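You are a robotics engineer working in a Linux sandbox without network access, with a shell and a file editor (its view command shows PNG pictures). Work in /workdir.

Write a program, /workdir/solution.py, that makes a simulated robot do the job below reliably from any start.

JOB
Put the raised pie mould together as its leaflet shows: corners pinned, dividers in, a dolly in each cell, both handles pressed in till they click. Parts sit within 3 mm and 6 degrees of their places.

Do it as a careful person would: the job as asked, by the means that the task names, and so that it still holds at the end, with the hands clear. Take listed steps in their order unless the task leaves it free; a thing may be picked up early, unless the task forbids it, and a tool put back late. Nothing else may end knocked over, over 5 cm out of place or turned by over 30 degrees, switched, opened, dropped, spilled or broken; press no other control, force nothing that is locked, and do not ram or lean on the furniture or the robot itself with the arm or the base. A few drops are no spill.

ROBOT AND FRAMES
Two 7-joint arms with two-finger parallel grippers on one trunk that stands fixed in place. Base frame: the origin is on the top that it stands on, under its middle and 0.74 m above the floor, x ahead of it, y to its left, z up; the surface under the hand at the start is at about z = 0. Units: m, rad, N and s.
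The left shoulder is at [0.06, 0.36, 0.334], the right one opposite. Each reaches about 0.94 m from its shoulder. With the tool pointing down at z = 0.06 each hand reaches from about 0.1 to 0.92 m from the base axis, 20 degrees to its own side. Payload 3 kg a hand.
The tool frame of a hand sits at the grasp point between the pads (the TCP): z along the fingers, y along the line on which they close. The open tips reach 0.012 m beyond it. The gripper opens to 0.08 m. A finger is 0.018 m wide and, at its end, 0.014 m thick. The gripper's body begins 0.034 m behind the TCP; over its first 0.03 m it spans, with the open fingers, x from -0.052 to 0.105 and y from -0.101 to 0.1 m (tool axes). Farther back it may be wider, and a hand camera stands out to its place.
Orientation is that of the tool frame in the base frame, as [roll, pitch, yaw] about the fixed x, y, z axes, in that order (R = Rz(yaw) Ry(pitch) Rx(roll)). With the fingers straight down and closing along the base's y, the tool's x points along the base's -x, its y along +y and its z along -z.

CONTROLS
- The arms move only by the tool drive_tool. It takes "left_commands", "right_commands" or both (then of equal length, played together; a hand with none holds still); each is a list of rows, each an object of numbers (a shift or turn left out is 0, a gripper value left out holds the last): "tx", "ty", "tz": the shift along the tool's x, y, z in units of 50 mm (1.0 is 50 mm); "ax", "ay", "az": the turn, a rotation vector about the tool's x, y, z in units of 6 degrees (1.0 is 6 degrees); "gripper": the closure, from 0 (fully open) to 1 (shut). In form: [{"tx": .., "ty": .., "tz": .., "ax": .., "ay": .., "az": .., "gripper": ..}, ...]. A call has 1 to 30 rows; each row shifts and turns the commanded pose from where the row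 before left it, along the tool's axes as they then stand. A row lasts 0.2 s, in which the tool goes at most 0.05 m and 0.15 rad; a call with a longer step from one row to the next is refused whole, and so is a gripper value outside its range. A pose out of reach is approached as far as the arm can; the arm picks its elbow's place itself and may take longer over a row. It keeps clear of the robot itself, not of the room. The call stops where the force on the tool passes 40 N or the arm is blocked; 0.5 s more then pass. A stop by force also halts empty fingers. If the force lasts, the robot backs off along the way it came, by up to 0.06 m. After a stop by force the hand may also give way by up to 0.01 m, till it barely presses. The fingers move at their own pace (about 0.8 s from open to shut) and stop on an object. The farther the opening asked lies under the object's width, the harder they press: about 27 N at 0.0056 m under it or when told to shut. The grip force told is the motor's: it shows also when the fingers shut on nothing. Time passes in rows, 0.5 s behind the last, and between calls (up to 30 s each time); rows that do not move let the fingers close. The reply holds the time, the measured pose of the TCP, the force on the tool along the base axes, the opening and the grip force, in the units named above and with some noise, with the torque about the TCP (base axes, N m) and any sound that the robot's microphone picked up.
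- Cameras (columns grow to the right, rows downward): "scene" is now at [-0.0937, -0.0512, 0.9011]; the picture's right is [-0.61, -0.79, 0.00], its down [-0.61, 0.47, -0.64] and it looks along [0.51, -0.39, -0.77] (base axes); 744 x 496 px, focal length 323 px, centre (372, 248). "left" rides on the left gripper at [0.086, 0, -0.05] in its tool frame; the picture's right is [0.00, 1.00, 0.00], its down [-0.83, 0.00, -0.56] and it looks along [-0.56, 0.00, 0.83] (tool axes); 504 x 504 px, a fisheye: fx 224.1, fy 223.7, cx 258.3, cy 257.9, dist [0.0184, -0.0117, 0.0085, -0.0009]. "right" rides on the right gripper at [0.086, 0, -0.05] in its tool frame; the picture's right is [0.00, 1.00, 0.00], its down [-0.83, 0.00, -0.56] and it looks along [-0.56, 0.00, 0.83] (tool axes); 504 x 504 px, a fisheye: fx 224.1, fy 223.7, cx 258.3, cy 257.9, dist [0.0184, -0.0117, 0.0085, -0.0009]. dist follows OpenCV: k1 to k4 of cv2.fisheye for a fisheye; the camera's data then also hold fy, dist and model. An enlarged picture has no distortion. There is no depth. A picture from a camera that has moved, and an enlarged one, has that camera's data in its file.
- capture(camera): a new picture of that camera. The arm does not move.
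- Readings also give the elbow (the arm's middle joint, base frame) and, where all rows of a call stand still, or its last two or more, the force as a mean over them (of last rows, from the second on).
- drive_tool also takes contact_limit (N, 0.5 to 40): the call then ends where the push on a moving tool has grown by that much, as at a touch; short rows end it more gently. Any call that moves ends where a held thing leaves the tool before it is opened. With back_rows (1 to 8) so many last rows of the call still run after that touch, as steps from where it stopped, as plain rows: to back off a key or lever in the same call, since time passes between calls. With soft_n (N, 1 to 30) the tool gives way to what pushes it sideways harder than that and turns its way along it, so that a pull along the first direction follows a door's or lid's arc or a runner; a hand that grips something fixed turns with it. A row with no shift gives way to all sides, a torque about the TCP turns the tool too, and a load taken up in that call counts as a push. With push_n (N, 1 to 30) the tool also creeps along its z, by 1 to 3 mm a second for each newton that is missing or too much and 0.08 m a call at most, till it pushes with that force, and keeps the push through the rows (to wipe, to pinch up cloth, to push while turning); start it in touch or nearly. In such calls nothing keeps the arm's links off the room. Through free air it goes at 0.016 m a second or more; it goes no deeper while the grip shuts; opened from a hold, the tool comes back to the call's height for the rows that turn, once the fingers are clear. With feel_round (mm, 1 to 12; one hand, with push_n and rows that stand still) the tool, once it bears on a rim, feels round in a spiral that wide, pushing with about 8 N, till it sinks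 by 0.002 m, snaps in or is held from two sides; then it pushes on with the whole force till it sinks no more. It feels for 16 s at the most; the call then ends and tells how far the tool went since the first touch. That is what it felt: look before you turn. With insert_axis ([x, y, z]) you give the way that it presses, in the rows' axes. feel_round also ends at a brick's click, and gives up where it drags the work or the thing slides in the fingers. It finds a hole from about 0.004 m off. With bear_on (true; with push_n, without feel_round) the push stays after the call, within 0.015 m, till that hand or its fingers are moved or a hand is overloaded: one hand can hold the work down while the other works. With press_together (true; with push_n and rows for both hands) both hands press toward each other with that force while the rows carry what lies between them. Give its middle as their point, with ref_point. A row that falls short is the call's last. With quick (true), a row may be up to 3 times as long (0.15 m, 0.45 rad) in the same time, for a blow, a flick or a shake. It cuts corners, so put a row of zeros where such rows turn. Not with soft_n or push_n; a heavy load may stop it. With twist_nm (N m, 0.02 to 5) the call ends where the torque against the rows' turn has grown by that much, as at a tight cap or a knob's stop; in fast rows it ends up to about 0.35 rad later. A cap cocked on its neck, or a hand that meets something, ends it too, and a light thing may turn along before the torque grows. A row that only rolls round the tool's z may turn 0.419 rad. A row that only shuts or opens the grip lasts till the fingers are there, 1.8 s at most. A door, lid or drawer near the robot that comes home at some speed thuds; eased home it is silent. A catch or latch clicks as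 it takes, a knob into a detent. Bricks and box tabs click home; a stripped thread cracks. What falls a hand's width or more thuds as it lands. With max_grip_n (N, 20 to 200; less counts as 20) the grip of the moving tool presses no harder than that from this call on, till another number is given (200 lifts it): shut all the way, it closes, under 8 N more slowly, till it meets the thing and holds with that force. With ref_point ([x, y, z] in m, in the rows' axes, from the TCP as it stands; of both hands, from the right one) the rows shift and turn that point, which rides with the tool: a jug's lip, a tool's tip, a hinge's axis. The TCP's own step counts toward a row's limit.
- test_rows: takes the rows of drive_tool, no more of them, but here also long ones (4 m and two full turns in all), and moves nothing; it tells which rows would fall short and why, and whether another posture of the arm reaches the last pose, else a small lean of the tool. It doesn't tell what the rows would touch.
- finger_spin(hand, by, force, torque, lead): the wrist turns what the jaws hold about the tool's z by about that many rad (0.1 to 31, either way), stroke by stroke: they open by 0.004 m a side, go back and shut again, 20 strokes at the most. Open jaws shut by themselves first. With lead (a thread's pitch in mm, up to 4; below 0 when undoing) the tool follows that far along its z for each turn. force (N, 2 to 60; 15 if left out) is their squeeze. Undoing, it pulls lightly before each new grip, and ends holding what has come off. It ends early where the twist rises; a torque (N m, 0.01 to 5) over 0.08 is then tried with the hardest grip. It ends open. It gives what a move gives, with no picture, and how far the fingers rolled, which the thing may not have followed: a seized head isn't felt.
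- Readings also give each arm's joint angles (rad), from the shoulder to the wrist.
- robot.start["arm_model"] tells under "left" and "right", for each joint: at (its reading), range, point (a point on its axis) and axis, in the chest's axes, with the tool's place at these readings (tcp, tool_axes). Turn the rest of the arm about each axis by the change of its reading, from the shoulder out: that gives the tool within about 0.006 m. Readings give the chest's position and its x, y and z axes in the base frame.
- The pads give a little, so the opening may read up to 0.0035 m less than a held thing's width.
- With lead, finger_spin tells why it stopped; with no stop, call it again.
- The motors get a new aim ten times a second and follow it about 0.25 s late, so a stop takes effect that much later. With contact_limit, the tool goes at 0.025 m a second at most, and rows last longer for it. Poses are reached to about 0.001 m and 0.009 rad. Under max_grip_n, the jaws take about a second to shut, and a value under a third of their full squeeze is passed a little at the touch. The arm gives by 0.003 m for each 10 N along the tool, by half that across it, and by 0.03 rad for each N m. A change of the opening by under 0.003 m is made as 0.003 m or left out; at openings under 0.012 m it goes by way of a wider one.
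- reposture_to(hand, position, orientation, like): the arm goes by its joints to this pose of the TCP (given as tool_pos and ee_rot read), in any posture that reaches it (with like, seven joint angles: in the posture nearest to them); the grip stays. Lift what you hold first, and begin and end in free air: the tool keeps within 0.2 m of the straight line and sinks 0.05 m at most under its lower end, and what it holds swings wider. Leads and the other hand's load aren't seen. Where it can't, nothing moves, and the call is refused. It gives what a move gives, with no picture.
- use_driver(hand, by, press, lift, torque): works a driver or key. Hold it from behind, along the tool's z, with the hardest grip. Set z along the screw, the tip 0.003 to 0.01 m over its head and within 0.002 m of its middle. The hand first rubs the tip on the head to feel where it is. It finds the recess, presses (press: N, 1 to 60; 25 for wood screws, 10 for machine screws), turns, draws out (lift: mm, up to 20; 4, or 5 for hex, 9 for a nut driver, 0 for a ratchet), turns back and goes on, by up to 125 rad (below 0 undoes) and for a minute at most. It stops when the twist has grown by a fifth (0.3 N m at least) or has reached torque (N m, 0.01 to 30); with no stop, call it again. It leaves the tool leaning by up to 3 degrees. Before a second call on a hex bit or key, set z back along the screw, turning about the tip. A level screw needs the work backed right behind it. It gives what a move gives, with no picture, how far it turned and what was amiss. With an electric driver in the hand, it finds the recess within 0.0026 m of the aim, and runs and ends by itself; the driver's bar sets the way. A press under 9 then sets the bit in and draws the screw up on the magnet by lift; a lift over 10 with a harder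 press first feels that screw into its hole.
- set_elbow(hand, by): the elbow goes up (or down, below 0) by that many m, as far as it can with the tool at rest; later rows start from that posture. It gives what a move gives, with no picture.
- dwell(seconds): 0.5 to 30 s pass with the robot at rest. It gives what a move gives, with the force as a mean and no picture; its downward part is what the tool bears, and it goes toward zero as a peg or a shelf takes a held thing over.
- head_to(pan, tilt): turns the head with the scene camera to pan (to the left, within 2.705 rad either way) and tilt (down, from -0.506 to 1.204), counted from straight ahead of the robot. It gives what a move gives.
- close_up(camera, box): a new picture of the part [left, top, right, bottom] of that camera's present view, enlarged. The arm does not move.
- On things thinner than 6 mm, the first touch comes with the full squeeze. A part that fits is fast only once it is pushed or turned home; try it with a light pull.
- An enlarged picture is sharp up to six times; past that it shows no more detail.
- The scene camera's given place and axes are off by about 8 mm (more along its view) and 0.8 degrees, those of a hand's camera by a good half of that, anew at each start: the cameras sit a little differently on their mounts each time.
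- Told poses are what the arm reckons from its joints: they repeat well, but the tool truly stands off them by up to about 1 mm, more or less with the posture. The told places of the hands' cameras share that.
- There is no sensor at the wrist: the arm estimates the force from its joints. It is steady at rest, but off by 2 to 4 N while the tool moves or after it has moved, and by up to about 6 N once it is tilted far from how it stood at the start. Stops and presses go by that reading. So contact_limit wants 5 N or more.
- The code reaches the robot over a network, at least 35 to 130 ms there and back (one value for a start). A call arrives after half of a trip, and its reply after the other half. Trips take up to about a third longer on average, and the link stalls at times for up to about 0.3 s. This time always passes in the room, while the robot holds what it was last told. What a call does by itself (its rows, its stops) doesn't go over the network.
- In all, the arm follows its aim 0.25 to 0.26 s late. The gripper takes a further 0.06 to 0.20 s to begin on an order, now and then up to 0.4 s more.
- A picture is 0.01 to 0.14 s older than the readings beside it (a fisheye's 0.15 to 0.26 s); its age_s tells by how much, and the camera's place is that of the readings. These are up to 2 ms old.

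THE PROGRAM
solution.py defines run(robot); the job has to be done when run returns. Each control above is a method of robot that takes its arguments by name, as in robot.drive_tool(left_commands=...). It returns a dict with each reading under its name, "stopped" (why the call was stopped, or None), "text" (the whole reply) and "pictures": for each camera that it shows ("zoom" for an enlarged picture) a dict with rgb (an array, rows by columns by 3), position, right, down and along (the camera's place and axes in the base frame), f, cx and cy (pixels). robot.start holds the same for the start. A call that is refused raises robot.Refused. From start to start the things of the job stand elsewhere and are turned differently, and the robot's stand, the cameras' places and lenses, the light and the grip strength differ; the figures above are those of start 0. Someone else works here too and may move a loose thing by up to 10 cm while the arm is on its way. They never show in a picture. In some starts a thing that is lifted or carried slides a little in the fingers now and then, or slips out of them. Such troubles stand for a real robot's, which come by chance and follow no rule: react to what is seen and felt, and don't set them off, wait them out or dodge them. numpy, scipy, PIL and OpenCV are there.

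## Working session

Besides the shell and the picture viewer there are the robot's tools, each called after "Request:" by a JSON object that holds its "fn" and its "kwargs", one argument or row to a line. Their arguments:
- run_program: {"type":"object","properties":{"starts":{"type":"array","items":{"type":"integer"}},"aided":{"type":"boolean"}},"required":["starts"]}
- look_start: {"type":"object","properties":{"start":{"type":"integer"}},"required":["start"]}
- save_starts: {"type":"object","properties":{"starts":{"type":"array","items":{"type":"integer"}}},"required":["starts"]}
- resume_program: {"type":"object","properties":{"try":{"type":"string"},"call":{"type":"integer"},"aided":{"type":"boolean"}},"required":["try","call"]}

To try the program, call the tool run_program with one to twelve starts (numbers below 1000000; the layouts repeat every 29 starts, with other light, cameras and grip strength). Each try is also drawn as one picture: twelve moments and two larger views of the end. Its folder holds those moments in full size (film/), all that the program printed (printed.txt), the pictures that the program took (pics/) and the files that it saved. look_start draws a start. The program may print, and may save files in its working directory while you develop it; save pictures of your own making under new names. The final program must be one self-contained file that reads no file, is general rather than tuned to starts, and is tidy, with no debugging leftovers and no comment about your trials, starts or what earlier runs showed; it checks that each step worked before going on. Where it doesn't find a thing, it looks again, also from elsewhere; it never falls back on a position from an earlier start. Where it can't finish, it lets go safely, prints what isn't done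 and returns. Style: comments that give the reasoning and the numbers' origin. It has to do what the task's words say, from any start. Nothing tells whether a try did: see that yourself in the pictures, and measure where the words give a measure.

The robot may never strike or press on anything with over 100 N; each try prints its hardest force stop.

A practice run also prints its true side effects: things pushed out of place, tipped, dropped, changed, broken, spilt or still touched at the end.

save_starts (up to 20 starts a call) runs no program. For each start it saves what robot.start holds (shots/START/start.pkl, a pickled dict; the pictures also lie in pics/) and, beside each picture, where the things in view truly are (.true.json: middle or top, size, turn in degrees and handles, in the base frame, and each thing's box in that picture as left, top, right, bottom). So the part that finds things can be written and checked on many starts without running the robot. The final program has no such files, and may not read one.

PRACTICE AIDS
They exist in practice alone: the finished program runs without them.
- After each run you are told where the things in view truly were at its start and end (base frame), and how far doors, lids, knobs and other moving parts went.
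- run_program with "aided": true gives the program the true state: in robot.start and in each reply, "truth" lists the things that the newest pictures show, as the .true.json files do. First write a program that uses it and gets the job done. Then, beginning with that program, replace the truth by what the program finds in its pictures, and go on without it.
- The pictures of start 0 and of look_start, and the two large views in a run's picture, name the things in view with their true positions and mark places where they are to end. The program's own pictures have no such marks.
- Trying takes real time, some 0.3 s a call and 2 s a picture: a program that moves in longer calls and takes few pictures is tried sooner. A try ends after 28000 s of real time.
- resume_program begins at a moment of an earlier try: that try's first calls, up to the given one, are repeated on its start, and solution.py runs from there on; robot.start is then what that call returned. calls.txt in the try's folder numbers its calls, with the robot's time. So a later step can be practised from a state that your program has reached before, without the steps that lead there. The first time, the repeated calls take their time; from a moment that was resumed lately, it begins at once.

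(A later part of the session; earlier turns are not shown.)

```bash
cd /workdir && cat src/e_scene.py src/e_stray.py
```

```text
# ----------------------------------------------------------------------------- scene

# A fit's support is 0.5 to 0.7 where the thing is, and 0.2 to 0.35 where it is not.
SURE, LIKELY = 0.45, 0.37
UNSEEN = -1.0

# How far a fit may stray: (x, y, z in mm, turns in mrad).
STEADY = (0.7, 0.7, 0.5, 2, 2, 5)
NEARLY = (1.5, 1.5, 1.5, 8, 8, 8)  # as far as the two arms may disagree
TWISTED = (1.5, 1, 2, 30, 70, 20)


class Thing:
    """A shape at a pose.  It moves with its holder: the rack, block, base or hand."""

    def __init__(self, name, shape, T=np.eye(4), holder=None, kind=None):
        self.name, self.shape, self.kind = name, shape, kind
        self.width = None    # between the pads, while it is held
        self.taken = None    # its pose in the hand as the fingers shut, or after a slide
        self.lost = False    # a part whose pose is only where it was last known to be
        self.astray = False  # a part that stands neither on the table nor down in a slot
        self.home = False    # seen or felt to be down in its place
        self.clicked, self.fell, self.nudges = False, False, 0
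        self.not_at = collections.deque(maxlen=15)  # where it was lately sought in vain
        self.put(T, holder)

    def put(self, T, holder):
        self.holder = holder
        self.local = inv(pose_of(holder)) @ T

    @property
    def pose(self):
        return pose_of(self.holder) @ self.local

    def corners(self):
        return apply(self.pose, self.shape.corners())

    def bulk(self):
        """(shape, pose) of what fills its room; one box would not do for the leaning leaflet."""
        if self.shape is LEAFLET:
            return [(WEDGE, self.pose), (SHEET, self.pose @ pose(turn=LEAFLET_SLOPE * X))]
        return [(self.shape, self.pose)]


def pose_of(holder):
    return holder.pose if holder else np.eye(4)


class TopView:
    """The table from above, on a grid, at any height; made from several pictures."""

    CELL = 0.003
    XS, YS = np.arange(-0.1, 0.8, CELL), np.arange(-1.0, 0.7, CELL)

    def __init__(self, views, load=None):
        self.views = views
        self.clear = np.ones(views[0].rgb.shape[:2], np.uint8)
        if load:  # a part in the hand covers the same pixels in every picture
            uv = views[-1].pixels(apply(inv(views[-1].camera) @ load.pose, load.shape.points))
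            cv2.fillConvexPoly(self.clear, cv2.convexHull(uv.astype(np.int32)), 0)
            self.clear = cv2.erode(self.clear, np.ones((21, 21)))
        self.layers = {}

    def layer(self, cue, z):
        """A cue at height z (mm), as a mean in which the nearest cameras count most."""
        if (cue, z) not in self.layers:
            grid = np.stack(np.meshgrid(self.XS, self.YS, z * MM, indexing="ij"), -1)[:, :, 0]
            total, weights = 0, 1.0
            for view in self.views:
                P = apply(inv(view.camera), grid)
                uv = view.pixels(P).astype(np.float32)
                image = cv2.remap(view.log, uv, None, cv2.INTER_LINEAR) - view.grey()
                weight = view.shows(uv, 6) * cv2.remap(self.clear, uv, None, 0) / norm(P) ** 5
                total, weights = total + weight * getattr(self, cue)(image), weights + weight
            self.layers[cue, z] = gaussian_filter(total / weights, 0.7)
        return self.layers[cue, z]

    @staticmethod
    def wood(image):
        return np.clip((image[..., 0] - image[..., 2] - 0.15) / 0.3, 0, 1)

    @staticmethod
    def light(image):
        return np.clip(image.mean(2), -0.6, 0.6)

    @staticmethod
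    def edge(image):
        """+1 on an edge along x, -1 on one along y: twice its heading, as a complex number."""
        gx, gy = np.gradient(image, axis=(0, 1))
        doubled = ((gy - 1j * gx) ** 2).mean(2)
        return doubled / (abs(doubled) + 0.04 ** 2)

    def scan(self, probes, yaws, allowed):
        """Yield score and pose where a pattern of (cue, weight, z, points) probes fits best."""
        best = np.full(allowed.shape, -9, np.float32)
        heading = np.zeros(allowed.shape)
        pad, (rows, columns) = 90, allowed.shape
        for yaw in yaws:
            score = np.zeros_like(best)
            for cue, weight, z, points in probes:
                spin = np.exp(-2j * yaw) if cue == "edge" else 1
                field = (self.layer(cue, z) * spin).real * weight / len(points)
                field = np.pad(field.astype(np.float32), pad)
                cells = points * MM @ flat(yaw=yaw)[:2, :2].T / self.CELL
                for i, j in np.rint(cells).astype(int) + pad:
                    score += field[i:i + rows, j:j + columns]
            heading[score > best] = yaw
            best = np.maximum(best, score)
        best[~allowed] = -9
        while best.max() > 0:
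            i, j = np.unravel_index(best.argmax(), best.shape)
            yield best[i, j], flat(self.XS[i], self.YS[j], 0, heading[i, j])
            best[max(i - 5, 0):i + 6, max(j - 5, 0):j + 6] = -9

    def table_side(self):
        """y of the table's right edge: the one long line along x beyond the arm's foot."""
        score = self.layer("edge", 0).real[(self.XS > 0.08) & (self.XS < 0.6)].mean(0)
        score[self.YS > FOOT[1, 3] - 0.15] = 0
        note('side', self.YS[score.argmax()].round(3), score.max().round(2))
        return self.YS[score.argmax()] if score.max() > 0.25 else None

    def nearest(self, T):
        return sorted(self.views, key=lambda view: apart(view.camera, T))[:2]

    def inside(self, T, low, high):
        grid = np.stack(np.meshgrid(self.XS, self.YS, 0, indexing="ij"), -1)[:, :, 0]
        P = apply(inv(T), grid)
        return np.all((P > low) & (P < high), -1)


def rim(half_x, half_y, count):
    """Points round a rectangle."""
    t = np.linspace(-1, 1, count, endpoint=False)
    one = np.ones(count)
    return np.c_[np.r_[t, one, -t, -one] * half_x, np.r_[-one, t, one, -t] * half_y]


def level_edges(items, z, weights):
    """Probes for the edges at height z (mm) that run along x and along y."""
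    points = np.vstack([apply(T, shape.points) for shape, T in items]) / MM
    along = np.vstack([shape.along @ T[:3, :3].T for shape, T in items])
    found = [points[(abs(points[:, 2] - z) < 1) & (abs(along[:, k]) > 0.9), :2] for k in (0, 1)]
    return [("edge", sign * weight, z, spots[::len(spots) // 40 + 1])
            for sign, weight, spots in zip((1, -1), weights, found) if weight and len(spots)]


def pattern(shape, riders):
    """How to search the top view for a shape: its probes and the headings to try."""
    if shape is LEAFLET:  # its white margin against the darker table; it faces the robot
        probes = [("light", sign, 3, np.c_[np.linspace(-200, 200, 16), np.full(16, 2 + 6 * sign)])
                  for sign in (1, -1)]
        for z, sign in itertools.product((25, 50, 85), (1, -1)):
            x, y = 210 - 6 * sign, z / np.tan(LEAFLET_SLOPE)
            probes.append(("light", sign / 3, z, np.array([(x, y), (-x, y)])))
        return probes, np.arange(-0.4, 0.4, 0.02) - PI / 2
    if shape is DOLLY.shape:  # wood within its knob and body, none round them
        rings = ((0.5, 85, 6), (0.3, 50, 16), (0.2, 3, 16), (-0.3, 85, 26), (-0.4, 50, 30),
                 (-0.3, 3, 30))
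        return [("wood", w, z, rim(r, r, 3)) for w, z, r in rings], np.arange(0, PI / 2, 0.13)
    if shape is TRAY:  # it lies square to the table
        return level_edges([(shape, np.eye(4))], 18, (0.7, 0.7)), np.arange(-0.3, 0.3, 0.02)
    x, y, z = np.rint(shape.bounds()[1] / MM)
    items = [(shape, np.eye(4))] + [(part.shape, part.local) for part in riders]
    wall_tops = level_edges(items, z + 60, (0.5, 0))
    if shape is BASE:
        return level_edges(items[:1], z, (0.7, 0.7)) + wall_tops, np.arange(0, 2 * PI, 0.04)
    probes = [("wood", 0.6, z, rim(x - 6, y - 6, 5)), ("wood", 0.4, z, rim(0.57 * x, 0.57 * y, 2)),
              ("wood", -0.5, z, rim(x + 6, y + 6, 4)), ("wood", -0.5, 3, rim(x + 6, y + 6, 4))]
    for part in riders:  # black handles and brass heads tell the block's front from its back
        if part.kind in (HANDLE, PIN):
            weight, height = (-0.2, 50) if part.kind is HANDLE else (0.03, 85)
            probes.append(("wood", weight, height, part.local[None, :2, 3] / MM))
    return probes + level_edges(items[:1], z, (0.15, 0.15)) + wall_tops, np.arange(0, 2 * PI, 0.05)


class Scene:
    """What is known of the table."""

    def __init__(self):
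        self.things = []
        self.base, self.rack, self.block = map(Thing, ("base", "rack", "block"), (BASE, RACK, BLOCK))
        self.side = UNSEEN  # y of the table's right edge; the room's wall stands just beyond it
        self.back = 1.0   # x of the wall behind the table
        self.left = 0.8   # y from which on the other kit lies
        self.first_views = []

    def riders(self, holder):
        return [thing for thing in self.things if thing.holder is holder]

    def load(self, arm):
        return next(iter(self.riders(arm)), None)

    def present(self):
        return [thing for thing in self.things if not thing.lost]

    def ground(self, spots, inset=0):
        """Height of what a fallen part would lie on at each of the spots."""
        height = np.zeros(len(spots))
        tops = [(thing, thing.shape.boxes[0][1]) for thing in self.things
                if thing.shape in (BASE, RACK, BLOCK, TRAY)]
        if not self.loose(LONG):  # the rim of the mould
            tops.append((self.base, np.array([92, 34, 74]) * MM))
        for holder, corner in tops:
            beyond = abs(apply(inv(holder.pose), spots)) - corner
            height[beyond[:, :2].max(1) < -inset] = corner[2]
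        return height

    def rested(self, part, T):
        """Raise a fallen part out of what it lies on: from above, heights are some mm unsure."""
        points = apply(T, part.shape.points)
        sunk = (self.ground(points, 0.003) - points[:, 2]).max()
        return raised(T, sunk) if part.astray and 0 < sunk < 0.005 else T

    def near_ground(self, point):
        return abs(point[2] - self.ground(point[None])[0]) < 0.007

    def imagine(self):
        """A copy of the scene in which things can be moved about, and each thing's twin in it."""
        later, twin = copy.copy(self), {thing: copy.copy(thing) for thing in self.things}
        later.things = list(twin.values())
        later.base, later.rack, later.block = twin[self.base], twin[self.rack], twin[self.block]
        for thing in later.things:
            thing.holder = twin.get(thing.holder, thing.holder)
        return later, twin

    def loose(self, kind):
        return [part for part in self.things if part.kind is kind and part.holder is not self.base]

    def open_places(self, kind):
        """Empty places on the base, the farthest from the arm's foot first."""
        taken = [part.local for part in self.riders(self.base) if part.kind is kind]
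        places = [T for T in kind.places if all(apart(T, other) > 0.02 for other in taken)]
        return sorted(places, key=lambda T: -apart(self.base.pose @ T, FOOT))

    def screens(self, view, member):
        """What may hide a thing in a picture."""
        return view.hand + [(other.shape, inv(view.camera) @ other.pose)
                            for other in self.present() if other is not member]

    def seats(self, part):
        """(holder, pose on it) of the empty slots and holes in the wood that take such a part."""
        return [(holder, T) for holder, slots in ((self.rack, IN_RACK), (self.block, IN_BLOCK))
                for kind, T in slots if kind is part.kind
                and all(apart(rider.local, T) > 0.01 for rider in self.riders(holder))]

    def lose(self, part):
        part.put(part.pose, None)
        part.lost, part.home = True, False

    def seat_at(self, part, T):
        """(holder, pose) of the empty slot or place in which a part at T stands, or None."""
        for holder, seat in self.seats(part) + [(self.base, P) for P in self.open_places(part.kind)]:
            off = inv(holder.pose @ seat) @ T
            askew = wrap(yaw_of(off), 2 * PI / part.kind.turns) if part.kind.turns else 0
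            if norm(off[:3, 3]) < 0.005 and max(abs(askew), tilt_of(off)) < 0.12:
                return holder, holder.pose @ seat
        return None

    def could_rest(self, part, T):
        """Whether a part at T touches something and does not lie within anything."""
        boxes = Boxes.of(sum((other.bulk() for other in self.present()), [(TABLE, np.eye(4))]))
        core = 0.8 * part.shape.points + 0.2 * part.shape.middle()
        within = np.mean(boxes.to_points(apply(raised(T, 0.003), core)) == 0)
        touching = boxes.to_points(apply(T, part.shape.points)).min() < 0.006
        return touching and within < 0.2 or bool(self.seat_at(part, T))

    def settle(self, part, T):
        """Note where a lost part was seen: in a slot or its place, on its feet, or astray."""
        seat = self.seat_at(part, T)
        if not seat and part.kind in (DOLLY, HANDLE) and tilt_of(T) < 0.12 and T[2, 3] < 0.004:
            seat = None, on_table(T)
        holder, T = seat or (None, T)
        part.lost, part.astray = False, not seat
        part.put(self.rested(part, T), holder)
        part.fell |= part.astray

    def measure(self, thing, views, spread, pivot=None, alone=False, starts=None):
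        """Fit a thing's pose.  spread: (x, y, z in mm, turns in mrad) in the pivot's frame.

        The search is random and may catch a wrong edge, so the best of some starts counts.
        """
        pivot = thing.pose if pivot is None else pivot
        members, fits = [thing] + ([] if alone else self.riders(thing)), []
        for start in starts or [np.eye(4)] * 2:
            sights = []
            for view, member in itertools.product(views, members):
                A, B = inv(view.camera) @ pivot @ start, inv(pivot) @ member.pose
                sights.append((view, member.shape, lambda x, A=A, B=B: A @ moved(x) @ B,
                               self.screens(view, member)))
            fits.append(Fit(sights, np.maximum(spread, 1e-3) * 0.001))
            fits[-1].pose = pivot @ start @ moved(fits[-1].x) @ inv(pivot) @ thing.pose
        fit = max(fits, key=lambda fit: fit.support - fit.doubt)
        note('   fit', thing.name, 'held' * (type(thing.holder).__name__ == 'Arm') + 'alone' * alone, (np.r_[(inv(pivot) @ fit.pose @ inv(thing.pose) @ pivot)[:3, 3], turn_of(inv(pivot) @ fit.pose @ inv(thing.pose) @ pivot)] * 1000).round(1), 'sup %.2f %.2f n %d' % (fit.support, 1 - fit.doubt, fit.count))
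        return fit

    def measure_freely(self, part, views, guesses, far=2, doubts=None):
        """Fit a part that may be some mm off in any way from one of some guesses."""
        fits, before, size = [], part.pose, np.ptp(part.shape.corners(), axis=0)
        swing = 2 * far / np.sqrt(norm(size) ** 2 - size ** 2) * (1, 1, bool(part.kind.turns))
        for T in guesses:
            part.put(T, part.holder)
            for _ in range(2):
                fit = self.measure(part, views, (far, far, far, *swing),
                                   part.pose @ pose(part.shape.middle()), starts=[np.eye(4)])
                part.put(fit.pose, part.holder)
            if doubts and doubts(fit.pose):
                fit.support = fit.evidence = 0
            fits.append(fit)
        part.put(before, part.holder)
        return max(fits, key=lambda fit: fit.evidence)

    def right_way_round(self, part, views):
        """A part's pose; that of a long wall is turned round if its ribs show on the other face."""
        if part.kind is not LONG:
            return part.pose
        fits = [[self.measure(part, [view], NEARLY, starts=[flat(yaw=yaw)] * 2) for view in views]
                for yaw in (0, PI)]
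        note('RIBS', [[(round(f.evidence), f.count) for f in row] for row in fits])
        # Ribs are faint, but on a bare face chance finds half as many edges as elsewhere.
        merit = [sum(fit.evidence + 0.15 * fit.count for fit in row) for row in fits]
        return part.pose @ flat(yaw=PI * np.argmax(merit))

    def measure_on_table(self, thing, views, far=3, alone=False):
        """Fit a thing that may have slid on the table by some mm."""
        swing = 0.7 * far / abs(thing.shape.corners()[:, :2]).max()  # as far at its ends
        # Most of a dolly's edges are round and fit at any heading: try its body at several.
        headings = np.arange(-2, 3) * PI / 10 if thing.kind is DOLLY else (0, 0)
        return self.measure(thing, views, (far, far, 0.7, 2, 2, swing),
                            flat(*thing.corners().mean(0)[:2]), alone,
                            [flat(yaw=yaw) for yaw in headings])

    def find(self, thing, top, known):
        """Put a thing where the top view shows it; False if it is nowhere to be seen.

        A thing that is known already is sought round its last place and heading.
        """
        probes, yaws = pattern(thing.shape, self.riders(thing))
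        before, allowed = thing.pose, top.inside(np.eye(4), -2, (2, self.left + 0.2, 2))
        if known:
            allowed &= top.inside(on_table(before), -0.16, 0.16)
            yaws = yaws if thing.kind else yaws[abs(wrap(yaws - yaw_of(before))) < 1.2]
        for other in self.present():
            if other is not thing and not other.holder:
                low, high = other.shape.bounds()
                allowed &= ~top.inside(other.pose, low - 0.018, high + 0.018)
        best = 0, None
        for score, T in itertools.islice(top.scan(probes, yaws, allowed), 5):
            thing.put(T, None)
            fit = self.measure_on_table(thing, top.nearest(T), 4)
            note('      score %.2f' % score)
            likely = fit.support > LIKELY or thing.shape is LEAFLET  # that is drawn only roughly
            if likely and score + fit.support > max(best[0], 1.05):
                best = score + fit.support, on_table(fit.pose)
        thing.put(best[1] if best[0] else before, None)
        note('find', thing.name, best[0], thing.pose[:2, 3], np.degrees(yaw_of(thing.pose)))
        return best[0] > 0
# ----------------------------------------------------------------------- fallen parts

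SIDES = unit(RNG.normal(size=(400, 3)))  # directions from which a part may be seen


@functools.cache
def outlines(shape):
    """For each of the SIDES: 40 points on the edges seen from it, their directions, their length."""
    rows = []
    for side in SIDES:
        eye = shape.middle() + 0.25 * side
        points = shape.edges_from(eye)
        length = np.cumsum(~shape.hides(eye, points, -0.1 * MM) * norm(np.cross(shape.along, side)))
        pick = np.searchsorted(length, np.linspace(0, length[-1], 42)[1:-1])
        rows.append((points[pick] - shape.middle(), shape.along[pick], length[-1]))
    return [np.array(column, np.float32) for column in zip(*rows)]


def changed(view, before):
    """Pixels at or near a change of colour since a picture from the same pose (to 2 px)."""
    new, old = (cv2.GaussianBlur(v.log, (0, 0), 0.8) for v in (view, before))
    new -= np.median((new - old)[40:300, 100:400], (0, 1))
    near = np.ones((5, 5))
    beyond = np.maximum(new - cv2.dilate(old, near), cv2.erode(old, near) - new).max(2)
    return np.clip(cv2.dilate(beyond, np.ones((7, 7))) / 0.04 - 1, 0, 1)


def pixel_size(view):
    """Of a pixel on the table, a little to the side of the camera."""
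    return 1.1 * view.camera[2, 3] / view.data["f"]


def strange_edges(scene, view):
    """The edges in a picture that no known thing explains: twice their heading, complex."""
    rows, columns = np.gradient(cv2.GaussianBlur(view.log, (0, 0), 0.8), axis=(0, 1))
    doubled = ((rows - 1j * columns) ** 2).mean(2)
    strength = abs(doubled)
    weight = strength / (cv2.dilate(strength, np.ones((5, 5))) + 1e-12)
    for before in scene.first_views:
        if view.fisheye and abs(before.camera - view.camera).max() < 0.02:
            weight *= changed(view, before)
    radius = max(round(1.5 * MM / pixel_size(view)), 2)
    for thing in scene.present():
        T = inv(view.camera) @ thing.pose
        for uv in seen_edges(view, thing.shape, T, scene.screens(view, thing))[1]:
            cv2.circle(weight, np.rint(uv).astype(int), radius, 0, -1)
    for shape, T in view.hand[:2]:
        uv = view.pixels(apply(T, shape.corners())).clip(-9999, 9999)
        cv2.fillConvexPoly(weight, cv2.convexHull(uv.astype(np.int32)), 0)
    return doubled / (strength + 0.025 ** 2) * weight


def tinted(view, grey, least, most):
    """1 for the pixels whose brightness and warmth lie within bounds."""
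    image = cv2.GaussianBlur(view.log, (0, 0), 0.8) - grey
    tint = np.dstack([image.mean(2), image[..., 0] - image[..., 2]])
    return np.all((tint > least) & (tint < most), 2).astype(np.float32)


def sampled(field, uv):
    """A field's values at the nearest pixels; 0 outside of the picture."""
    u, v = np.rint(uv + 1).clip(0, np.array(field.shape[::-1]) + 1).astype(int).T
    return np.pad(field, 1)[v, u].T


class Hunt:
    """Searches pictures for a part in any pose: many guesses, of which the best breed."""

    def __init__(self, scene, part, views):
        self.scene, self.part, self.views = scene, part, views
        self.edges = [strange_edges(scene, view) for view in views]
        self.tints = [tinted(view, scene.first_views[0].grey(), *COLOURS[part.kind]) for view in views]
        low, high = max(part.shape.boxes, key=lambda box: np.prod(box[1] - box[0]))
        self.core = low + (high - low) * np.array(list(itertools.product((0.25, 0.75), repeat=3)))

    def colour(self, turns, middles, blur=0):
        """Share of the main body that has the part's colour in the pictures."""
        points, share = (self.core - self.part.shape.middle()) @ turns.swapaxes(1, 2) + middles[:, None], 0
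        for view, tint in zip(self.views, self.tints):
            tint = cv2.dilate(tint, np.ones((2 * round(blur / pixel_size(view) / 2) + 1,) * 2))
            share += sampled(tint, view.pixels(apply(inv(view.camera), points))).mean(1)
        return share / len(self.views)

    def doubts(self, T):
        """Whether the part cannot be at T: in the air, within something, or of the wrong colour."""
        share = self.colour(T[None, :3, :3], apply(T, self.part.shape.middle())[None])[0]
        return share < 0.4 or not self.scene.could_rest(self.part, T)

    def score(self, turns, middles, blur):
        """Length of the drawn edges that lie along strange ones, less a share for the rest."""
        points, along, length = outlines(self.part.shape)
        total = np.zeros(len(turns))
        for view, edges in zip(self.views, self.edges):
            width = max(blur / pixel_size(view), 1)
            field = gaussian_filter(edges, width) * width  # about 1 on a lone edge
            field /= np.maximum(abs(field), 1)
            R = (view.camera[:3, :3].T @ turns).astype(np.float32)
            P = apply(inv(view.camera), middles).astype(np.float32)[:, None]
            side = ((-P @ R)[:, 0] @ SIDES.T.astype(np.float32)).argmax(1)
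            P = points[side] @ R.swapaxes(1, 2) + P
            uv = view.pixels(P)
            run = (view.pixels(P + MM * along[side] @ R.swapaxes(1, 2)) - uv) @ [1, 1j] + 1e-9
            match = (sampled(field, uv) * run.conj() / run).real.mean(1)
            total += (match - 0.1) * length[side] / length.max()
        return np.maximum(total, 0) * np.sqrt(self.colour(turns, middles, blur) + 0.01)

    def guesses(self, spots, count):
        """Poses at the spots: lying on any side on what is there, or leaning on something."""
        shape = self.part.shape
        half = np.ptp(shape.corners(), axis=0) / 2
        leaning = RNG.random(count) < 0.4
        axis = RNG.choice(3, count, p=half ** -2 / (half ** -2).sum())  # broad sides down, mostly
        axis[leaning & (RNG.random(count) < 0.3)] = 2                   # caught as it fell
        angles = np.array([(0, PI / 2, 0), (PI / 2, 0, 0), (0, 0, 0)])[axis]
        turns = Rotation.from_euler("xyz", np.c_[PI * RNG.integers(2, size=count), np.zeros(count),
                                                 RNG.uniform(-PI, PI, count)])
        tilts = Rotation.from_rotvec(RNG.normal(0, 0.4, (count, 3)) * leaning[:, None])
        turns = (tilts * turns * Rotation.from_rotvec(angles)).as_matrix()
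        middles = spots[RNG.integers(len(spots), size=count)]
        middles[leaning, 2] *= RNG.random(leaning.sum())
        middles[:, 2] += abs(turns[:, 2]) @ half
        return turns, middles

    def best(self, spots, count):
        """The likeliest poses near the spots on the table, the best first."""
        spots = np.c_[spots, self.scene.ground(np.c_[spots, np.zeros(len(spots))])]
        busy, size = 0, norm(np.ptp(self.part.shape.corners(), axis=0))
        for view, edges, tint in zip(self.views, self.edges, self.tints):
            edges = edges * cv2.dilate(tint, np.ones((5, 5)))  # only where strange edges bound its colour
            uv = view.pixels(apply(inv(view.camera), spots + (0, 0, 0.01)))
            crowd = cv2.GaussianBlur(abs(edges), (0, 0), size / 4 / pixel_size(view))
            busy = busy + np.sqrt(map_coordinates(crowd, uv.T[::-1], order=0))
        spots = spots[np.argsort(-busy)[:3000]]
        turns, middles = self.guesses(spots, count)
        for blur in np.array([4, 4, 3, 3, 2, 2, 1.5, 1, 1]) * MM:
            pieces = np.array_split(np.arange(len(turns)), len(turns) // 13000 + 1)
            score = np.concatenate([self.score(turns[i], middles[i], blur) for i in pieces])
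            kept = self.distinct(turns, middles, score, 1.5 * blur, 200)
            parents = np.tile(kept, 40)
            shake = RNG.normal(size=(len(parents), 6)) * RNG.uniform(0, blur, (len(parents), 1))
            shake[:len(kept)] = 0
            turns = Rotation.from_rotvec(shake[:, 3:] * (6, 6, 2) / size).as_matrix() @ turns[parents]
            middles, score = middles[parents] + shake[:, :3], score[kept]
        poses = np.tile(np.eye(4), (len(score), 1, 1))
        poses[:, :3, :3], poses[:, :3, 3] = turns[:len(score)], middles[:len(score)]
        kept = self.distinct(turns, middles, score, 0.008, 4)
        note('   hunt', self.part.name, score[kept].round(2), middles[kept[0]])
        return list(poses[kept] @ pose(-self.part.shape.middle()))

    def close_in(self, guess):
        """The best fit near a guess; a middling one may be a wrong pose at the right spot."""
        part, fits = self.part, []
        spots = apply(guess, part.shape.middle())[:2] + RNG.normal(0, 0.015, (3000, 2))
        while not fits or len(fits) < 3 and 0.25 < fits[-1].support < 0.55:
            guesses = [fits[-1].pose if fits else guess] + self.best(spots, 60000)
            fits.append(self.scene.measure_freely(part, self.views, guesses, 2, self.doubts))
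        return max(fits, key=lambda fit: fit.evidence)

    def distinct(self, turns, middles, score, spacing, count):
        """The best guesses, leaving out those that fill nearly the same box as a better one."""
        order = np.argsort(-score)[:3000]
        half = np.ptp(self.part.shape.corners(), axis=0) / 2
        if not self.part.kind.turns:
            half[:2] = 0
        kept = []
        while len(order) and len(kept) < count:
            kept.append(order[0])
            sines = np.sqrt(abs(1 - (turns[order] * turns[order[0]]).sum(1) ** 2))
            reversed_ = turns[order, :, 2] @ turns[order[0], :, 2] < 0
            away = norm(middles[order] - middles[order[0]])
            away += np.minimum((sines * half).max(1) / 2 + reversed_, 0.01)
            order = order[away > spacing]
        return np.array(kept)


def suspects(scene, part, top):
    """Yield poses in which a lost part seems to show in the pictures from above."""
    last = part.pose
    seats = scene.seats(part) + [(scene.base, T) for T in scene.open_places(part.kind)]
    fits = []
    for T in [last] + [holder.pose @ T for holder, T in seats]:
        if scene.could_rest(part, T):
            part.put(T, None)
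            fits.append(scene.measure(part, top.nearest(T), part.kind.play))
    part.put(last, None)
    fits.sort(key=lambda fit: -fit.support)
    yield from (fit.pose for fit in fits[:2] if fit.support > (LIKELY if part.not_at else 0.3))
    hunt = Hunt(scene, part, top.views)
    spots = RNG.uniform((-0.05, scene.side, 0.001), (scene.back, scene.left, 0.001), (30000, 3))
    for leaflet in (thing for thing in scene.things if thing.shape is LEAFLET):
        spots = spots[Boxes.of([(LEAFLET, leaflet.pose)]).to_points(spots) > 0]
    while True:
        for spot in part.not_at:
            spots = spots[norm((spots - spot)[:, :2]) > 0.04]
        yield hunt.best(spots[:, :2], 100000)[0]
```

```bash
cd /workdir && cat src/i_job.py | head -c 29000
```

```text
# ------------------------------------------------------------------------------- job

TOUCH = 8       # N; the force reading wanders by up to 4 N in a move
EMPTY = 0.0015  # fingers that shut further hold nothing: the thinnest part has 3 mm


class Job:
    def __init__(self, robot):
        self.arm, self.left = Arm(robot, "right"), Arm(robot, "left")
        self.arm.other, self.left.other = self.left, self.arm
        self.scene = scene = Scene()
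        _state['scene'] = self.scene  #dev
        self.failures = 0  # of the present step
        self.troubles = Trouble, robot.Refused
        # What is still to be found on the table, each with the kit that stands in it.
        self.unseen = [(Thing("leaflet", LEAFLET), []) for _ in range(2)]
        self.unseen += [(scene.base, []), (scene.rack, IN_RACK), (Thing("tray", TRAY), []),
                        (scene.block, IN_BLOCK)]
        self.unseen += [(Thing(DOLLY.name, DOLLY.shape, kind=DOLLY), []) for _ in range(3)]

    @property
    def held(self):
        return self.scene.load(self.arm)

    @property
    def bar(self):
        """Support below which a thing counts as moved; less once a new search has confirmed it."""
        return max(SURE - 0.06 * self.failures, 0.3)

    # ---- getting about

    def room(self, arm):
        load = self.scene.load(arm)
        return Room(self.scene, arm, arm.gap, load, load and (load.shape, load.local))

    def travel(self, q, arm=None):
        arm = arm or self.arm
        arm.over, room = None, self.room(arm)
        for _ in range(3):
            exact = all(map(arm.go, Route(room, arm.q, q).find()))
            there = np.allclose(arm.aim, arm.chain(q)[8])
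            if exact or there and np.isfinite(strain(room, arm.q[None])[0]):
                arm.over = arm.aim
                return self.feel_grip()
        arm.shunned.append(q)
        raise Trouble("the arm does not take the posture that was planned")

    def visit(self, poses):
        """Go to the handiest of some poses of the tool; False if the arm reaches none."""
        room = self.room(self.arm)
        q = np.vstack([np.zeros((0, 7))] + [self.arm.postures(T) for T in poses])
        if len(q):
            cost = strain(room, q) + 0.2 * norm(q - self.arm.q) + abs(q[:, 2])
            cost[room.for_hand(self.arm.chain(q)[:, 8]) < 0.02] = np.inf
            if np.isfinite(cost.min()):
                self.travel(q[cost.argmin()])
                return True
        return False

    def approach(self, T):
        """Go down to T: quickly above the tallest things, then feeling the way."""
        arm = self.arm
        quick = backed(T, max(0.108 - self.room(arm).hand.lowest(T[None])[0], 0.004))
        free = quick[2, 3] > arm.aim[2, 3] - 0.015 or arm.line(quick)
        if not (free and arm.line(T, contact_limit=TOUCH)):
            raise Trouble("the hand met something on its way down")
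        if apart(arm.tool, T) > 0.004:
            arm.shunned.append(arm.q)
            raise Trouble("the arm fell short")

    def lower(self, T, point, close):
        """Go down to T so that a point of the tool ends close to its line; False at a touch.

        The joints' friction leaves a miss that hardly changes while the way stays the same.
        So the hand steps aside first, and always arrives from above.
        """
        arm, aim = self.arm, T
        for _ in range(4):
            lag = (apply(arm.aim, point) - apply(arm.tool, point))[:2]
            aim = flat(*0.6 * (lag - (aim - T)[:2, 3])) @ aim
            above = backed(aim, max(apart(arm.aim, aim), 0.006))
            if not arm.line(above, aim, contact_limit=TOUCH):
                return False
            miss = apply(T, point) - apply(arm.tool, point)
            note('      miss', (miss * 1000).round(1), 'lag', (lag * 1000).round(1), (turn_of(inv(T) @ arm.tool) * 1000).round(), arm.force)
            if norm(miss) > 0.005:
                arm.shunned.append(arm.q)
                raise Trouble("the arm fell short")
            if norm(miss[:2]) < close:
                break
        return True

    def rise(self):
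        """Go back up to the height from which the hand came."""
        arm = self.arm
        if arm.over is not None and arm.over[2, 3] > arm.aim[2, 3] + 0.002:
            steep = (backed(arm.aim, 1) - arm.aim)[2, 3]
            if not arm.line(backed(arm.aim, (arm.over - arm.aim)[2, 3] / steep)):
                self.feel_grip()
                raise Trouble("the hand was stopped on its way up")

    # ---- looking

    def overview(self, again):
        """Whole pictures from above the table; the second time from other sides."""
        views = []
        for y in (-0.42, -0.18, 0.08) if not again else (0.0, -0.3, -0.46, -0.7):
            views += self.picture_from_above(y, again)
        return views

    def picture_from_above(self, y, again=False):
        # 0.34 m up the hand is above the leaflets, and the camera sees the table's whole depth.
        poses = [flat(0.42, y, 0.34) @ hand_down(PI, 0.3)]
        if again:
            poses = [flat(x, y, 0.28) @ hand_down(yaw, 0.4)
                     for x in (0.3, 0.38) for yaw in (-PI / 2, 0, PI / 2)]
        ready = self.visit(poses) and (self.arm.calibrated or self.arm.calibrate())
        return [self.arm.look()] if ready else []

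    def survey(self):
        """Find whatever is not known yet, or no longer where it was."""
        scene, views = self.scene, []
        for again in (False, True):
            views += self.overview(again)
            if not views:
                continue
            if scene.side is UNSEEN:
                scene.side = TopView(views).table_side() or UNSEEN
            if scene.side is not UNSEEN and scene.side < -0.73 and not again:
                views += self.picture_from_above(-0.6)
            scene.first_views = scene.first_views or views[:]
            missing = self.find_all(TopView(views, self.held))
            if not missing and scene.side is not UNSEEN:
                return
        raise Trouble(f"the {missing or 'edge of the table'} is not to be seen")

    def find_all(self, top):
        """Bring the scene up to date from a top view; returns the name of what is missing."""
        scene = self.scene
        for thing in scene.present():
            if thing.astray and not thing.holder:
                scene.lose(thing)
            elif not thing.holder:
                fit = scene.measure_on_table(thing, top.nearest(thing.pose))
                if fit.support > (0 if thing.shape in (LEAFLET, TRAY) else SURE):
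                    thing.put(on_table(fit.pose), None)
                elif not scene.find(thing, top, True):
                    if not thing.kind:
                        return thing.name
                    scene.lose(thing)
        while self.unseen:
            thing, kit = self.unseen[0]
            group = [thing] + [Thing(kind.name, kind.shape, T, thing, kind) for kind, T in kit]
            scene.things += group
            if not scene.find(thing, top, False):
                del scene.things[-len(group):]
                if thing.shape not in (LEAFLET, TRAY) or not scene.things:  # not the other kit's
                    return thing.name
            elif thing.shape is LEAFLET:  # it leans on the back wall
                scene.back = min(scene.back, thing.corners()[:, 0].max())
            elif thing.shape in (RACK, TRAY):
                scene.left = thing.corners()[:, 1].max() + 0.02
            del self.unseen[0]
        lost = itertools.chain((part for part in scene.things if part.lost), self.knocked_over(top))
        return next((part.name for part in lost if not self.seek(part, top)), None)

    def knocked_over(self, top):
        """Once something has fallen: yield the parts that no longer stand where they stood."""
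        scene = self.scene
        holders = [scene.rack, scene.block] + [scene.base] * bool(scene.loose(PIN))  # then it is firm
        for part in scene.present() if any(thing.fell for thing in scene.things) else ():
            fit = functools.partial(scene.measure, part, spread=part.kind and part.kind.play)
            if part.holder in holders and fit(top.nearest(part.pose)).support < LIKELY:
                views = self.look_round(part, part.pose)
                if views and fit(views).support < 0.3:
                    note('KNOCKED', part.name)
                    scene.lose(part)
                    yield part

    def look_round(self, part, T):
        """Close pictures of a part at T from three sides, each about 25 degrees off the vertical."""
        views, middle = [], apply(T, part.shape.middle())
        size = norm(np.ptp(part.shape.corners(), axis=0)) / 2 + 0.025
        self.arm.open_to(0.08)
        for side in np.arange(3) * 2 * PI / 3 + PI:
            for off in 0.1, 0.04:
                eye = flat(*middle[:2], 0.22 + middle[2], side) @ flat(off) @ flat(yaw=-side)
                poses = [eye @ hand_down(yaw, lean) @ pose(-self.arm.mount[:3, 3])
                         for yaw in np.arange(12) * PI / 6 for lean in (0.1, 0.4, 0.7)]
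                if self.visit([P for P in poses
                               if unit(apply(inv(P @ self.arm.mount), middle))[2] > 0.92]):
                    views.append(self.arm.look(middle + size * SIDES))
                    break
        return views

    def seek(self, part, top):
        """Find a lost part, however it lies: look closely wherever it seems to be."""
        scene = self.scene
        for guess in itertools.islice(suspects(scene, part, top), 5):
            views = self.look_round(part, guess)
            part.not_at.append(apply(guess, part.shape.middle()))
            if views:
                fit = Hunt(scene, part, views).close_in(guess)
                note('SEEK', part.name, apply(fit.pose, part.shape.middle()), fit.pose[2, :3], fit.support, fit.evidence)
                if fit.support > (LIKELY if len(views) > 1 else SURE):
                    part.put(fit.pose, None)
                    scene.settle(part, scene.right_way_round(part, views))
                    part.not_at.clear()
                    return True
        return False

    def prepare(self):
        """Park the left arm, find the kit and measure where the hand's camera sits."""
        left = self.left
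        if abs(left.q - REST).max() > 0.3:  # draw it in before it swings
            self.travel(np.r_[left.q[0], -0.3, 0, 2.1, 0, 1.3, left.q[6]], left)
            self.travel(REST, left)
        self.survey()

    def locate(self, thing):
        """Measure anew, from above, where a thing is; returns the picture."""
        view = self.arm.look(thing.corners())
        if thing.astray:
            fit = self.scene.measure_freely(thing, [view], [thing.pose], 1)
        else:
            thing.put(on_table(thing.pose), None)
            fit = self.scene.measure_on_table(thing, [view])
            if fit.support < self.bar:  # what stands in it has some play
                fit = self.scene.measure_on_table(thing, [view], alone=True)
        if fit.support < self.bar - 0.1 * thing.astray:
            raise Trouble(f"the {thing.name} is not where it was")
        thing.put(self.scene.rested(thing, fit.pose), thing.holder)
        return view

    def slipped(self):
        """The parts that a hand should hold, but on which its fingers have shut too far."""
        return [part for arm in (self.arm, self.left) for part in self.scene.riders(arm)
                if arm.gap < 0.5 * part.width]

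    def feel_grip(self):
        for part in self.slipped():
            raise Trouble(f"the {part.name} has slipped out of the fingers")

    def see_hold(self, part):
        """Measure from scratch how a part sits in a hand: slid, swung or, if round, spun."""
        hand = part.holder
        view = hand.look(part.corners())
        guesses = [raised(part.pose, -z * MM) for z in (0, 7, 14)]
        guesses += [hand.tool @ pose(turn=swing * Y) @ part.local for swing in (-0.3, -0.15, 0.15, 0.3)]
        spins = [flat(yaw=k * PI / 6) for k in ((0, -1, 1) if part.kind is DOLLY else [0])]
        same = self.scene.measure(part, [view], STEADY)
        fit = self.scene.measure_freely(part, [view], [T @ spin for T in guesses for spin in spins])
        note('HOLD', part.name, (inv(hand.tool) @ fit.pose - part.local)[:3] @ np.r_[part.shape.middle(), 1] * 1000, turn_of(inv(hand.tool) @ fit.pose @ inv(part.local)), '%.2f %d same %.2f %d' % (fit.support, fit.evidence, same.support, same.evidence))
        if fit.support > LIKELY and fit.evidence > 1.15 * same.evidence:  # clearly better
            part.put(fit.pose, hand)
            part.taken = part.local
        return view

    def see_grip(self, view):
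        """Measure how the held part sits in the fingers: as before, slid or twisted.

        Seen edge-on or half hidden, a part fits the picture in many poses.  So the old pose
        is given up only where its edges are missing and another pose fits clearly better.
        """
        arm, part = self.arm, self.held
        self.feel_grip()
        part.put(arm.tool @ part.taken, arm)
        pads = flat(*arm.tool[:3, 3], np.arctan2(-arm.tool[0, 1], arm.tool[1, 1]))
        fit = functools.partial(self.scene.measure, part, [view], pivot=pads)
        roll = 14 if part.kind is PIN else 5  # flat pads align all but a pin's short head
        best = fit((1.5, 0.6, 1.2, roll, 10, 6), starts=[np.eye(4)] * 4)
        slides = [flat(z=z * MM) for z in (13, 7, -6, -10, -13, -16, -20, -26)]
        others = fit((1.5, 0.6, 2.2, roll, 12, 6), starts=slides), fit(TWISTED, starts=[np.eye(4)] * 3)
        other = max(others, key=lambda f: f.support)
        if other.support > max(1.13 - best.doubt, SURE):
            best, part.taken = other, inv(arm.tool) @ other.pose
            note('   SLID', others.index(other))
        # From above the camera judges heights to 4 mm only; the slot it stood in tells better.
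        part.put(raised(best.pose, (arm.tool @ part.taken - best.pose)[2, 3]), arm)

    # ---- moving a part

    def grasp(self, plan):
        """Shut the fingers on a part; returns where it stood, or None if the plan is stale."""
        arm, scene, part = self.arm, self.scene, plan.part
        slotted = bool(part.holder) and not part.astray
        arm.open_to(plan.width + TAKE_PLAY)
        self.travel(plan.over_part)
        planned = part.pose
        above = self.locate(part.holder if slotted else part)
        if apart(planned, part.pose) > 0.01 or norm(turn_of(inv(planned) @ part.pose)) > 0.12:
            note('STALE')
            return None

        def grip():  # the pads set upright a part that leans in its slot
            return (part.pose if part.astray else upright(part.pose, plan.grip[2, 3])) @ plan.grip

        self.approach(backed(grip(), 0.028))
        view = arm.look(part.corners())
        fit = (scene.measure(part, [view], part.kind.play) if slotted else
               scene.measure_freely(part, [above, view], [part.pose], 1) if part.astray else
               scene.measure_on_table(part, [above, view]))
        if fit.support < self.bar - 0.15:  # this close, the hand's shadow takes some edges
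            part.lost = self.failures > 0  # one poor look is not enough for that
            raise Trouble(f"the {part.name} is not under the fingers")
        slot = part.local
        stood = scene.rested(part, fit.pose)
        part.put(stood, part.holder)
        T, part.local = grip(), slot if slotted else part.local
        low = plan.pinch and scene.near_ground(fingertip(T))
        if not self.lower(backed(T, 0.004 * low), np.zeros(3), 0.0012):
            raise Trouble(f"the fingers met something at the {part.name}")
        if low:  # a flat part is 3 or 4 mm high: the tips have to touch what it lies on
            arm.line(backed(arm.aim, -0.011), step=0.002, contact_limit=6)
            arm.line(arm.tool)
            note('   pinch', (arm.tool - T)[:3, 3] * 1000, arm.force)
        part.lost = True  # till the fingers have felt it
        self.shut(arm, plan)
        part.lost = False
        return stood

    def shut(self, arm, plan):
        """The pads give by up to 3.5 mm; a part that is pinched askew turns and gets narrower."""
        arm.open_to(0)
        note('   gap', arm.gap, arm.force)
        least = max(plan.width - (0.025 if plan.pinch else 0.0035), EMPTY)
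        if not least < arm.gap < plan.width + 0.003:
            raise Trouble(f"the fingers shut to {arm.gap / MM:.1f} mm on the {plan.part.name}")

    def take(self, plan):
        arm, part = self.arm, plan.part
        stood = self.grasp(plan)
        if stood is None:
            return
        fallen, part.astray = part.astray, plan.pinch
        if plan.pinch:
            part.width = float(arm.gap)
            part.taken = squared(part.kind, inv(arm.tool) @ stood, part.width)
        else:  # the pads draw the part into their middle plane; within that it stays as it stood
            miss = inv(arm.tool) @ stood @ plan.grip
            part.taken = pose(miss[:3, 3] * [1, 0, 1], turn_of(miss) * [0, 1, 0]) @ inv(plan.grip)
            part.width = plan.width
        part.put(arm.tool @ part.taken, arm)
        out = way_out(self.room(arm), arm.aim) if fallen else [backed(arm.aim, 0.028)]  # of a 26 mm hole
        note('   out', [(P - arm.aim)[:3, 3] for P in out[:2]]) if fallen else 0
        if not arm.line(*out, contact_limit=25):
            raise Trouble(f"the {part.name} did not come out freely")
        self.rise()
        self.feel_grip()

    def nudge(self, part):
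        """Push a fallen part, or what hems it in, with the shut fingers, and see where it ends."""
        arm = self.arm
        part.nudges += 1
        if part.nudges > 8:
            raise Trouble(f"the {part.name} lies where the hand has no grip on it")
        thing, over, start, end = plan_nudge(self.scene, arm, part)
        note('NUDGE', thing.name, fingertip(start), (end - start)[:2, 3], start[:3, 2])
        arm.open_to(0)
        self.travel(over)
        self.locate(thing)
        self.approach(raised(start, 0.004))
        low = thing is part and self.scene.near_ground(fingertip(start))
        arm.line(raised(start, -0.008 * low), step=0.002, contact_limit=6)
        self.scene.lose(part)
        thing.nudges += thing is not part
        way = (end - start)[:3, 3]
        arm.line(pose(way) @ arm.tool, contact_limit=TOUCH + (2 if thing is part else 8))
        arm.line(pose(-0.004 * unit(way)) @ arm.aim)
        self.rise()
        self.survey()

    def lay_down(self, part):
        """Lay a part on the bare table, with whichever hand and grip holds it."""
        arm = part.holder
        over, T = plan_lay_down(self.scene, arm, part)
        note('LAY DOWN', part.name, T[:3, 3])
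        self.travel(over, arm)
        arm.line(backed(T, -0.005), contact_limit=TOUCH)
        self.scene.lose(part)
        arm.open_to(part.width + PUT_PLAY)
        if not arm.line(arm.over, step=0.01):
            raise Trouble("the hand was stopped on its way up")
        self.travel(REST, self.left)

    def leave(self, arm, width):
        """Open a hand that shares a part with the other one, and take it out of the way."""
        arm.open_to(width + TAKE_PLAY)
        if not (arm.line(drawn(arm.aim, 0.03), step=0.006) and arm.line(drawn(arm.aim, 0.07))):
            raise Trouble("the hands caught on each other")
        self.travel(REST, arm)

    def pass_over(self, part):
        """Pass a part from the hand that holds it to the other one."""
        scene, giver, taker = self.scene, part.holder, part.holder.other
        self.see_hold(part)
        q, plan = plan_pass(scene, giver, part)
        note('PASS', taker.name, plan.cost, plan.width, plan.grip[:3, 3], plan.grip[:3, 2], plan.pinch)
        self.travel(REST, taker)
        sighted = taker.calibrated or taker.calibrate()
        taker.open_to(plan.width + TAKE_PLAY)
        self.travel(q, giver)
        self.travel(plan.over_part, taker)
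        taker.over = giver.over = None
        planned = part.pose @ plan.grip
        views = [self.see_hold(part)]
        T = part.pose @ plan.grip
        if apart(T, planned) > 0.005 or norm(turn_of(inv(planned) @ T)) > 0.1:
            note('STALE')
            return
        try:
            for by in 0.045, 0:  # the taker aims by its own camera, which shares its arm's error
                if sighted:
                    views.append(taker.look(part.corners()))
                    fit = scene.measure(part, views[1:], NEARLY, pivot=T, starts=[np.eye(4)] * 4)
                    note('   taker sees', (inv(T) @ fit.pose @ plan.grip)[:3, 3] * 1000, fit.support)
                    T = fit.pose @ plan.grip if fit.support > 0.3 else T
                if not taker.line(drawn(T, by + 0.035), drawn(T, by), contact_limit=TOUCH):
                    raise Trouble(f"the {taker.name} hand met the {part.name} too early")
            grip = inv(scene.right_way_round(part, views)) @ part.pose @ plan.grip
            self.shut(taker, plan)
        except Trouble:
            self.leave(taker, plan.width)
            raise
        width, part.width, part.astray, part.taken = part.width, plan.width, plan.pinch, inv(grip)
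        part.put(taker.tool @ part.taken, taker)
        self.leave(giver, width)

    def insert(self, plan):
        """Lower the held part into its place; True if it went all the way."""
        arm, scene, part, holder = self.arm, self.scene, plan.part, plan.holder

        def goal(above):
            return pose_of(holder) @ plan.place @ flat(z=above) @ inv(part.local)

        def height():
            self.feel_grip()
            return (part.pose - pose_of(holder) @ plan.place)[2, 3]

        def look_down(by):
            view = arm.look(np.vstack([part.corners(), part.corners() - [0, 0, by]]))
            self.see_grip(view)
            return view

        gates = part.kind.gates
        if holder is not scene.base:  # a slot in the wood, or the bare table
            gates = [holder.shape.bounds()[1][2] - plan.place[2, 3] if holder else 0.008]
        look_down(0.015)
        above = self.locate(holder) if holder else None
        self.approach(goal(gates[0] + 0.009))
        view = look_down(height())
        if holder:  # by its own edges: what stands in it has half a millimetre of play
            holder.put(scene.measure(holder, [above, view], STEADY, alone=True).pose, None)
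        short = early(part.kind, inv(part.local))

        def sink(force):
            # The hand aims too deep, so that it is the seat that stops it, and slowly at the end.
            levels = [short] if short else np.array([4, 2, 0, -2, -4, -8]) * MM
            steps = [raised(arm.aim, level - height()) for level in levels if level < height()]
            return not steps or arm.line(*steps, contact_limit=force)

        def stuck():
            """On a rim.  A part that binds deep down is left in, or it would lift a wall out."""
            note('   binds', height() * 1000, arm.force) if height() > short + 0.004 else 0
            return height() > min(gates[-1] / 2, 0.025)

        if all(self.lower(goal(gate + 0.003), part.local[:3, 3], 0.0007) for gate in gates):
            sink(TOUCH)
        if holder and stuck():  # a chamfer that meets the rim has to nudge the loose base first
            sink(TOUCH + 4)
        for _ in range(2):      # a pin has two knuckles to find
            if holder and stuck() and arm.feel_in(12):
                sink(TOUCH)
            else:
                break
        note('   seat', (inv(pose_of(holder) @ plan.place) @ part.pose)[:3, 3] * 1000, arm.force)
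        seated = not stuck() and height() > short - 0.005
        arm.line(arm.tool)
        return seated

    def press(self, done):
        """Push down by 2 mm (7 N) at a time till done() holds; a catch takes up to 25 N."""
        arm = self.arm
        for _ in range(14):
            if done() or arm.force[2] > 30 or not arm.line(raised(arm.aim, -0.002)):
                break
            note('   press', arm.tool[2, 3], arm.force, arm.clicks)
        arm.line(arm.tool)
        return done()

    def let_go(self, top, width):
        """Open the fingers and draw their tips a centimetre above the given height."""
        arm = self.arm
        arm.open_to(width + PUT_PLAY)
        if not arm.line(backed(arm.aim, top + 0.012 - fingertip(arm.aim)[2]), step=0.008):
            raise Trouble("the fingers caught on something")

    def put(self, plan):
        arm, scene, part = self.arm, self.scene, plan.part
        clicks, in_base = arm.clicks, plan.holder is scene.base
        for _ in range(2):
            self.travel(plan.over_place)
            if self.insert(plan) or arm.clicks > clicks:
                break
            if not arm.line(raised(arm.aim, 0.015), step=0.003, contact_limit=20):
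                self.feel_grip()
                break  # it sticks: the rest is done from the top
            self.rise()
        else:
            raise Trouble(f"the {part.name} does not go into its place")
        short, top = early(part.kind, inv(part.local)), part.corners()[:, 2].max()
        pushed = (part.pose - pose_of(plan.holder) @ plan.place)[:2, 3]
        if in_base and part.kind is HANDLE:
            part.clicked = self.press(lambda: arm.clicks > clicks)
        if in_base and part.kind is LONG:  # at the inner sides of their slots they wedge a divider
            arm.line(pose(0.0012 * part.pose[:3, 1]) @ arm.aim)
        part.put(pose_of(plan.holder) @ plan.place, plan.holder)
        self.let_go(top, plan.width)
        if in_base:
            if norm(pushed) > 0.002:
                self.locate(scene.base)
            part.home = not short and (part.clicked or part.kind is not HANDLE) and self.sits(part)
            if not part.home:
                self.press_on_top(part)
        self.rise()

    def sits(self, part):
        """Whether the camera sees a part within the task's 3 mm and 6 degrees of its place."""
        fit = self.scene.measure(part, [self.arm.look(part.corners())], part.kind.play)
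        return fit.support > LIKELY and norm(fit.x[:3]) < 0.003 and norm(fit.x[3:]) < np.radians(6)

    def press_on_top(self, part):
        """Press a part home with the shut fingertips, and feel that it stands at its height."""
        arm, clicks = self.arm, self.arm.clicks
        arm.open_to(0)
        if arm.gap > EMPTY:
            raise Trouble("there is something between the fingers")
        top = apply(part.pose, part.shape.bounds()[1] * [0, 0, 1])
        T = pose(top - fingertip(arm.aim)) @ arm.aim
        arm.line(raised(T, (arm.aim - T)[2, 3]), raised(T, -0.008), contact_limit=TOUCH)
        if part.kind is HANDLE and not part.clicked:
            part.clicked = self.press(lambda: arm.clicks > clicks)
        elif (arm.tool - T)[2, 3] > 0.0015:
            self.press(lambda: (arm.tool - T)[2, 3] < 0.0005)
        note('   patted', (arm.tool - T)[2, 3], arm.force)
        if abs((arm.tool - T)[2, 3]) > 0.003:
            self.scene.lose(part)
            raise Trouble(f"the {part.name} does not sit in its place")
        if part.kind is HANDLE and not part.clicked:
            raise Trouble("the handle did not click")
        part.home = True

    def press_again(self, part):
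        """Go back to a part that stands in its place but is not known to be home."""
        self.arm.open_to(0)
        self.travel(plan_press(self.scene, self.arm, part))
        self.locate(self.scene.base)
        self.press_on_top(part)
        self.rise()

    def tow(self, plan):
        """Drag the base by a part that stands in it."""
        arm, base = self.arm, self.scene.base
        if self.grasp(plan) is None:
            raise Trouble("the base has been moved")
        start, end = on_table(base.pose), inv(base.pose) @ plan.place
        held = inv(start) @ arm.aim
        path = tow_path(start, np.r_[end[:2, 3], 0, yaw_of(end)])
        free = arm.line(*[T @ held for T in path], contact_limit=20)
        note('   towed', arm.force, arm.gap, arm.tool[:3, 3] - arm.aim[:3, 3])
        arm.line(arm.tool)
        base.put(on_table(arm.tool @ inv(held)), None)
        self.let_go(plan.part.corners()[:, 2].max(), plan.width)
        self.rise()
        self.locate(base)
        if not free:
            raise Trouble("the base did not slide freely")

    # ---- the whole

    def get_clear(self):
        """Take the hand up after a step that went wrong."""
        arm = self.arm
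        arm.line(arm.aim)
        if not self.held:
            arm.open_to(arm.gap + PUT_PLAY)
        for part in self.scene.things:
            if part.lost or part in self.slipped() and part.holder.gap < EMPTY:
                self.scene.lose(part)
        for part in self.slipped():  # it has twisted round, and must not fall from up high
            part.width, part.ast
```

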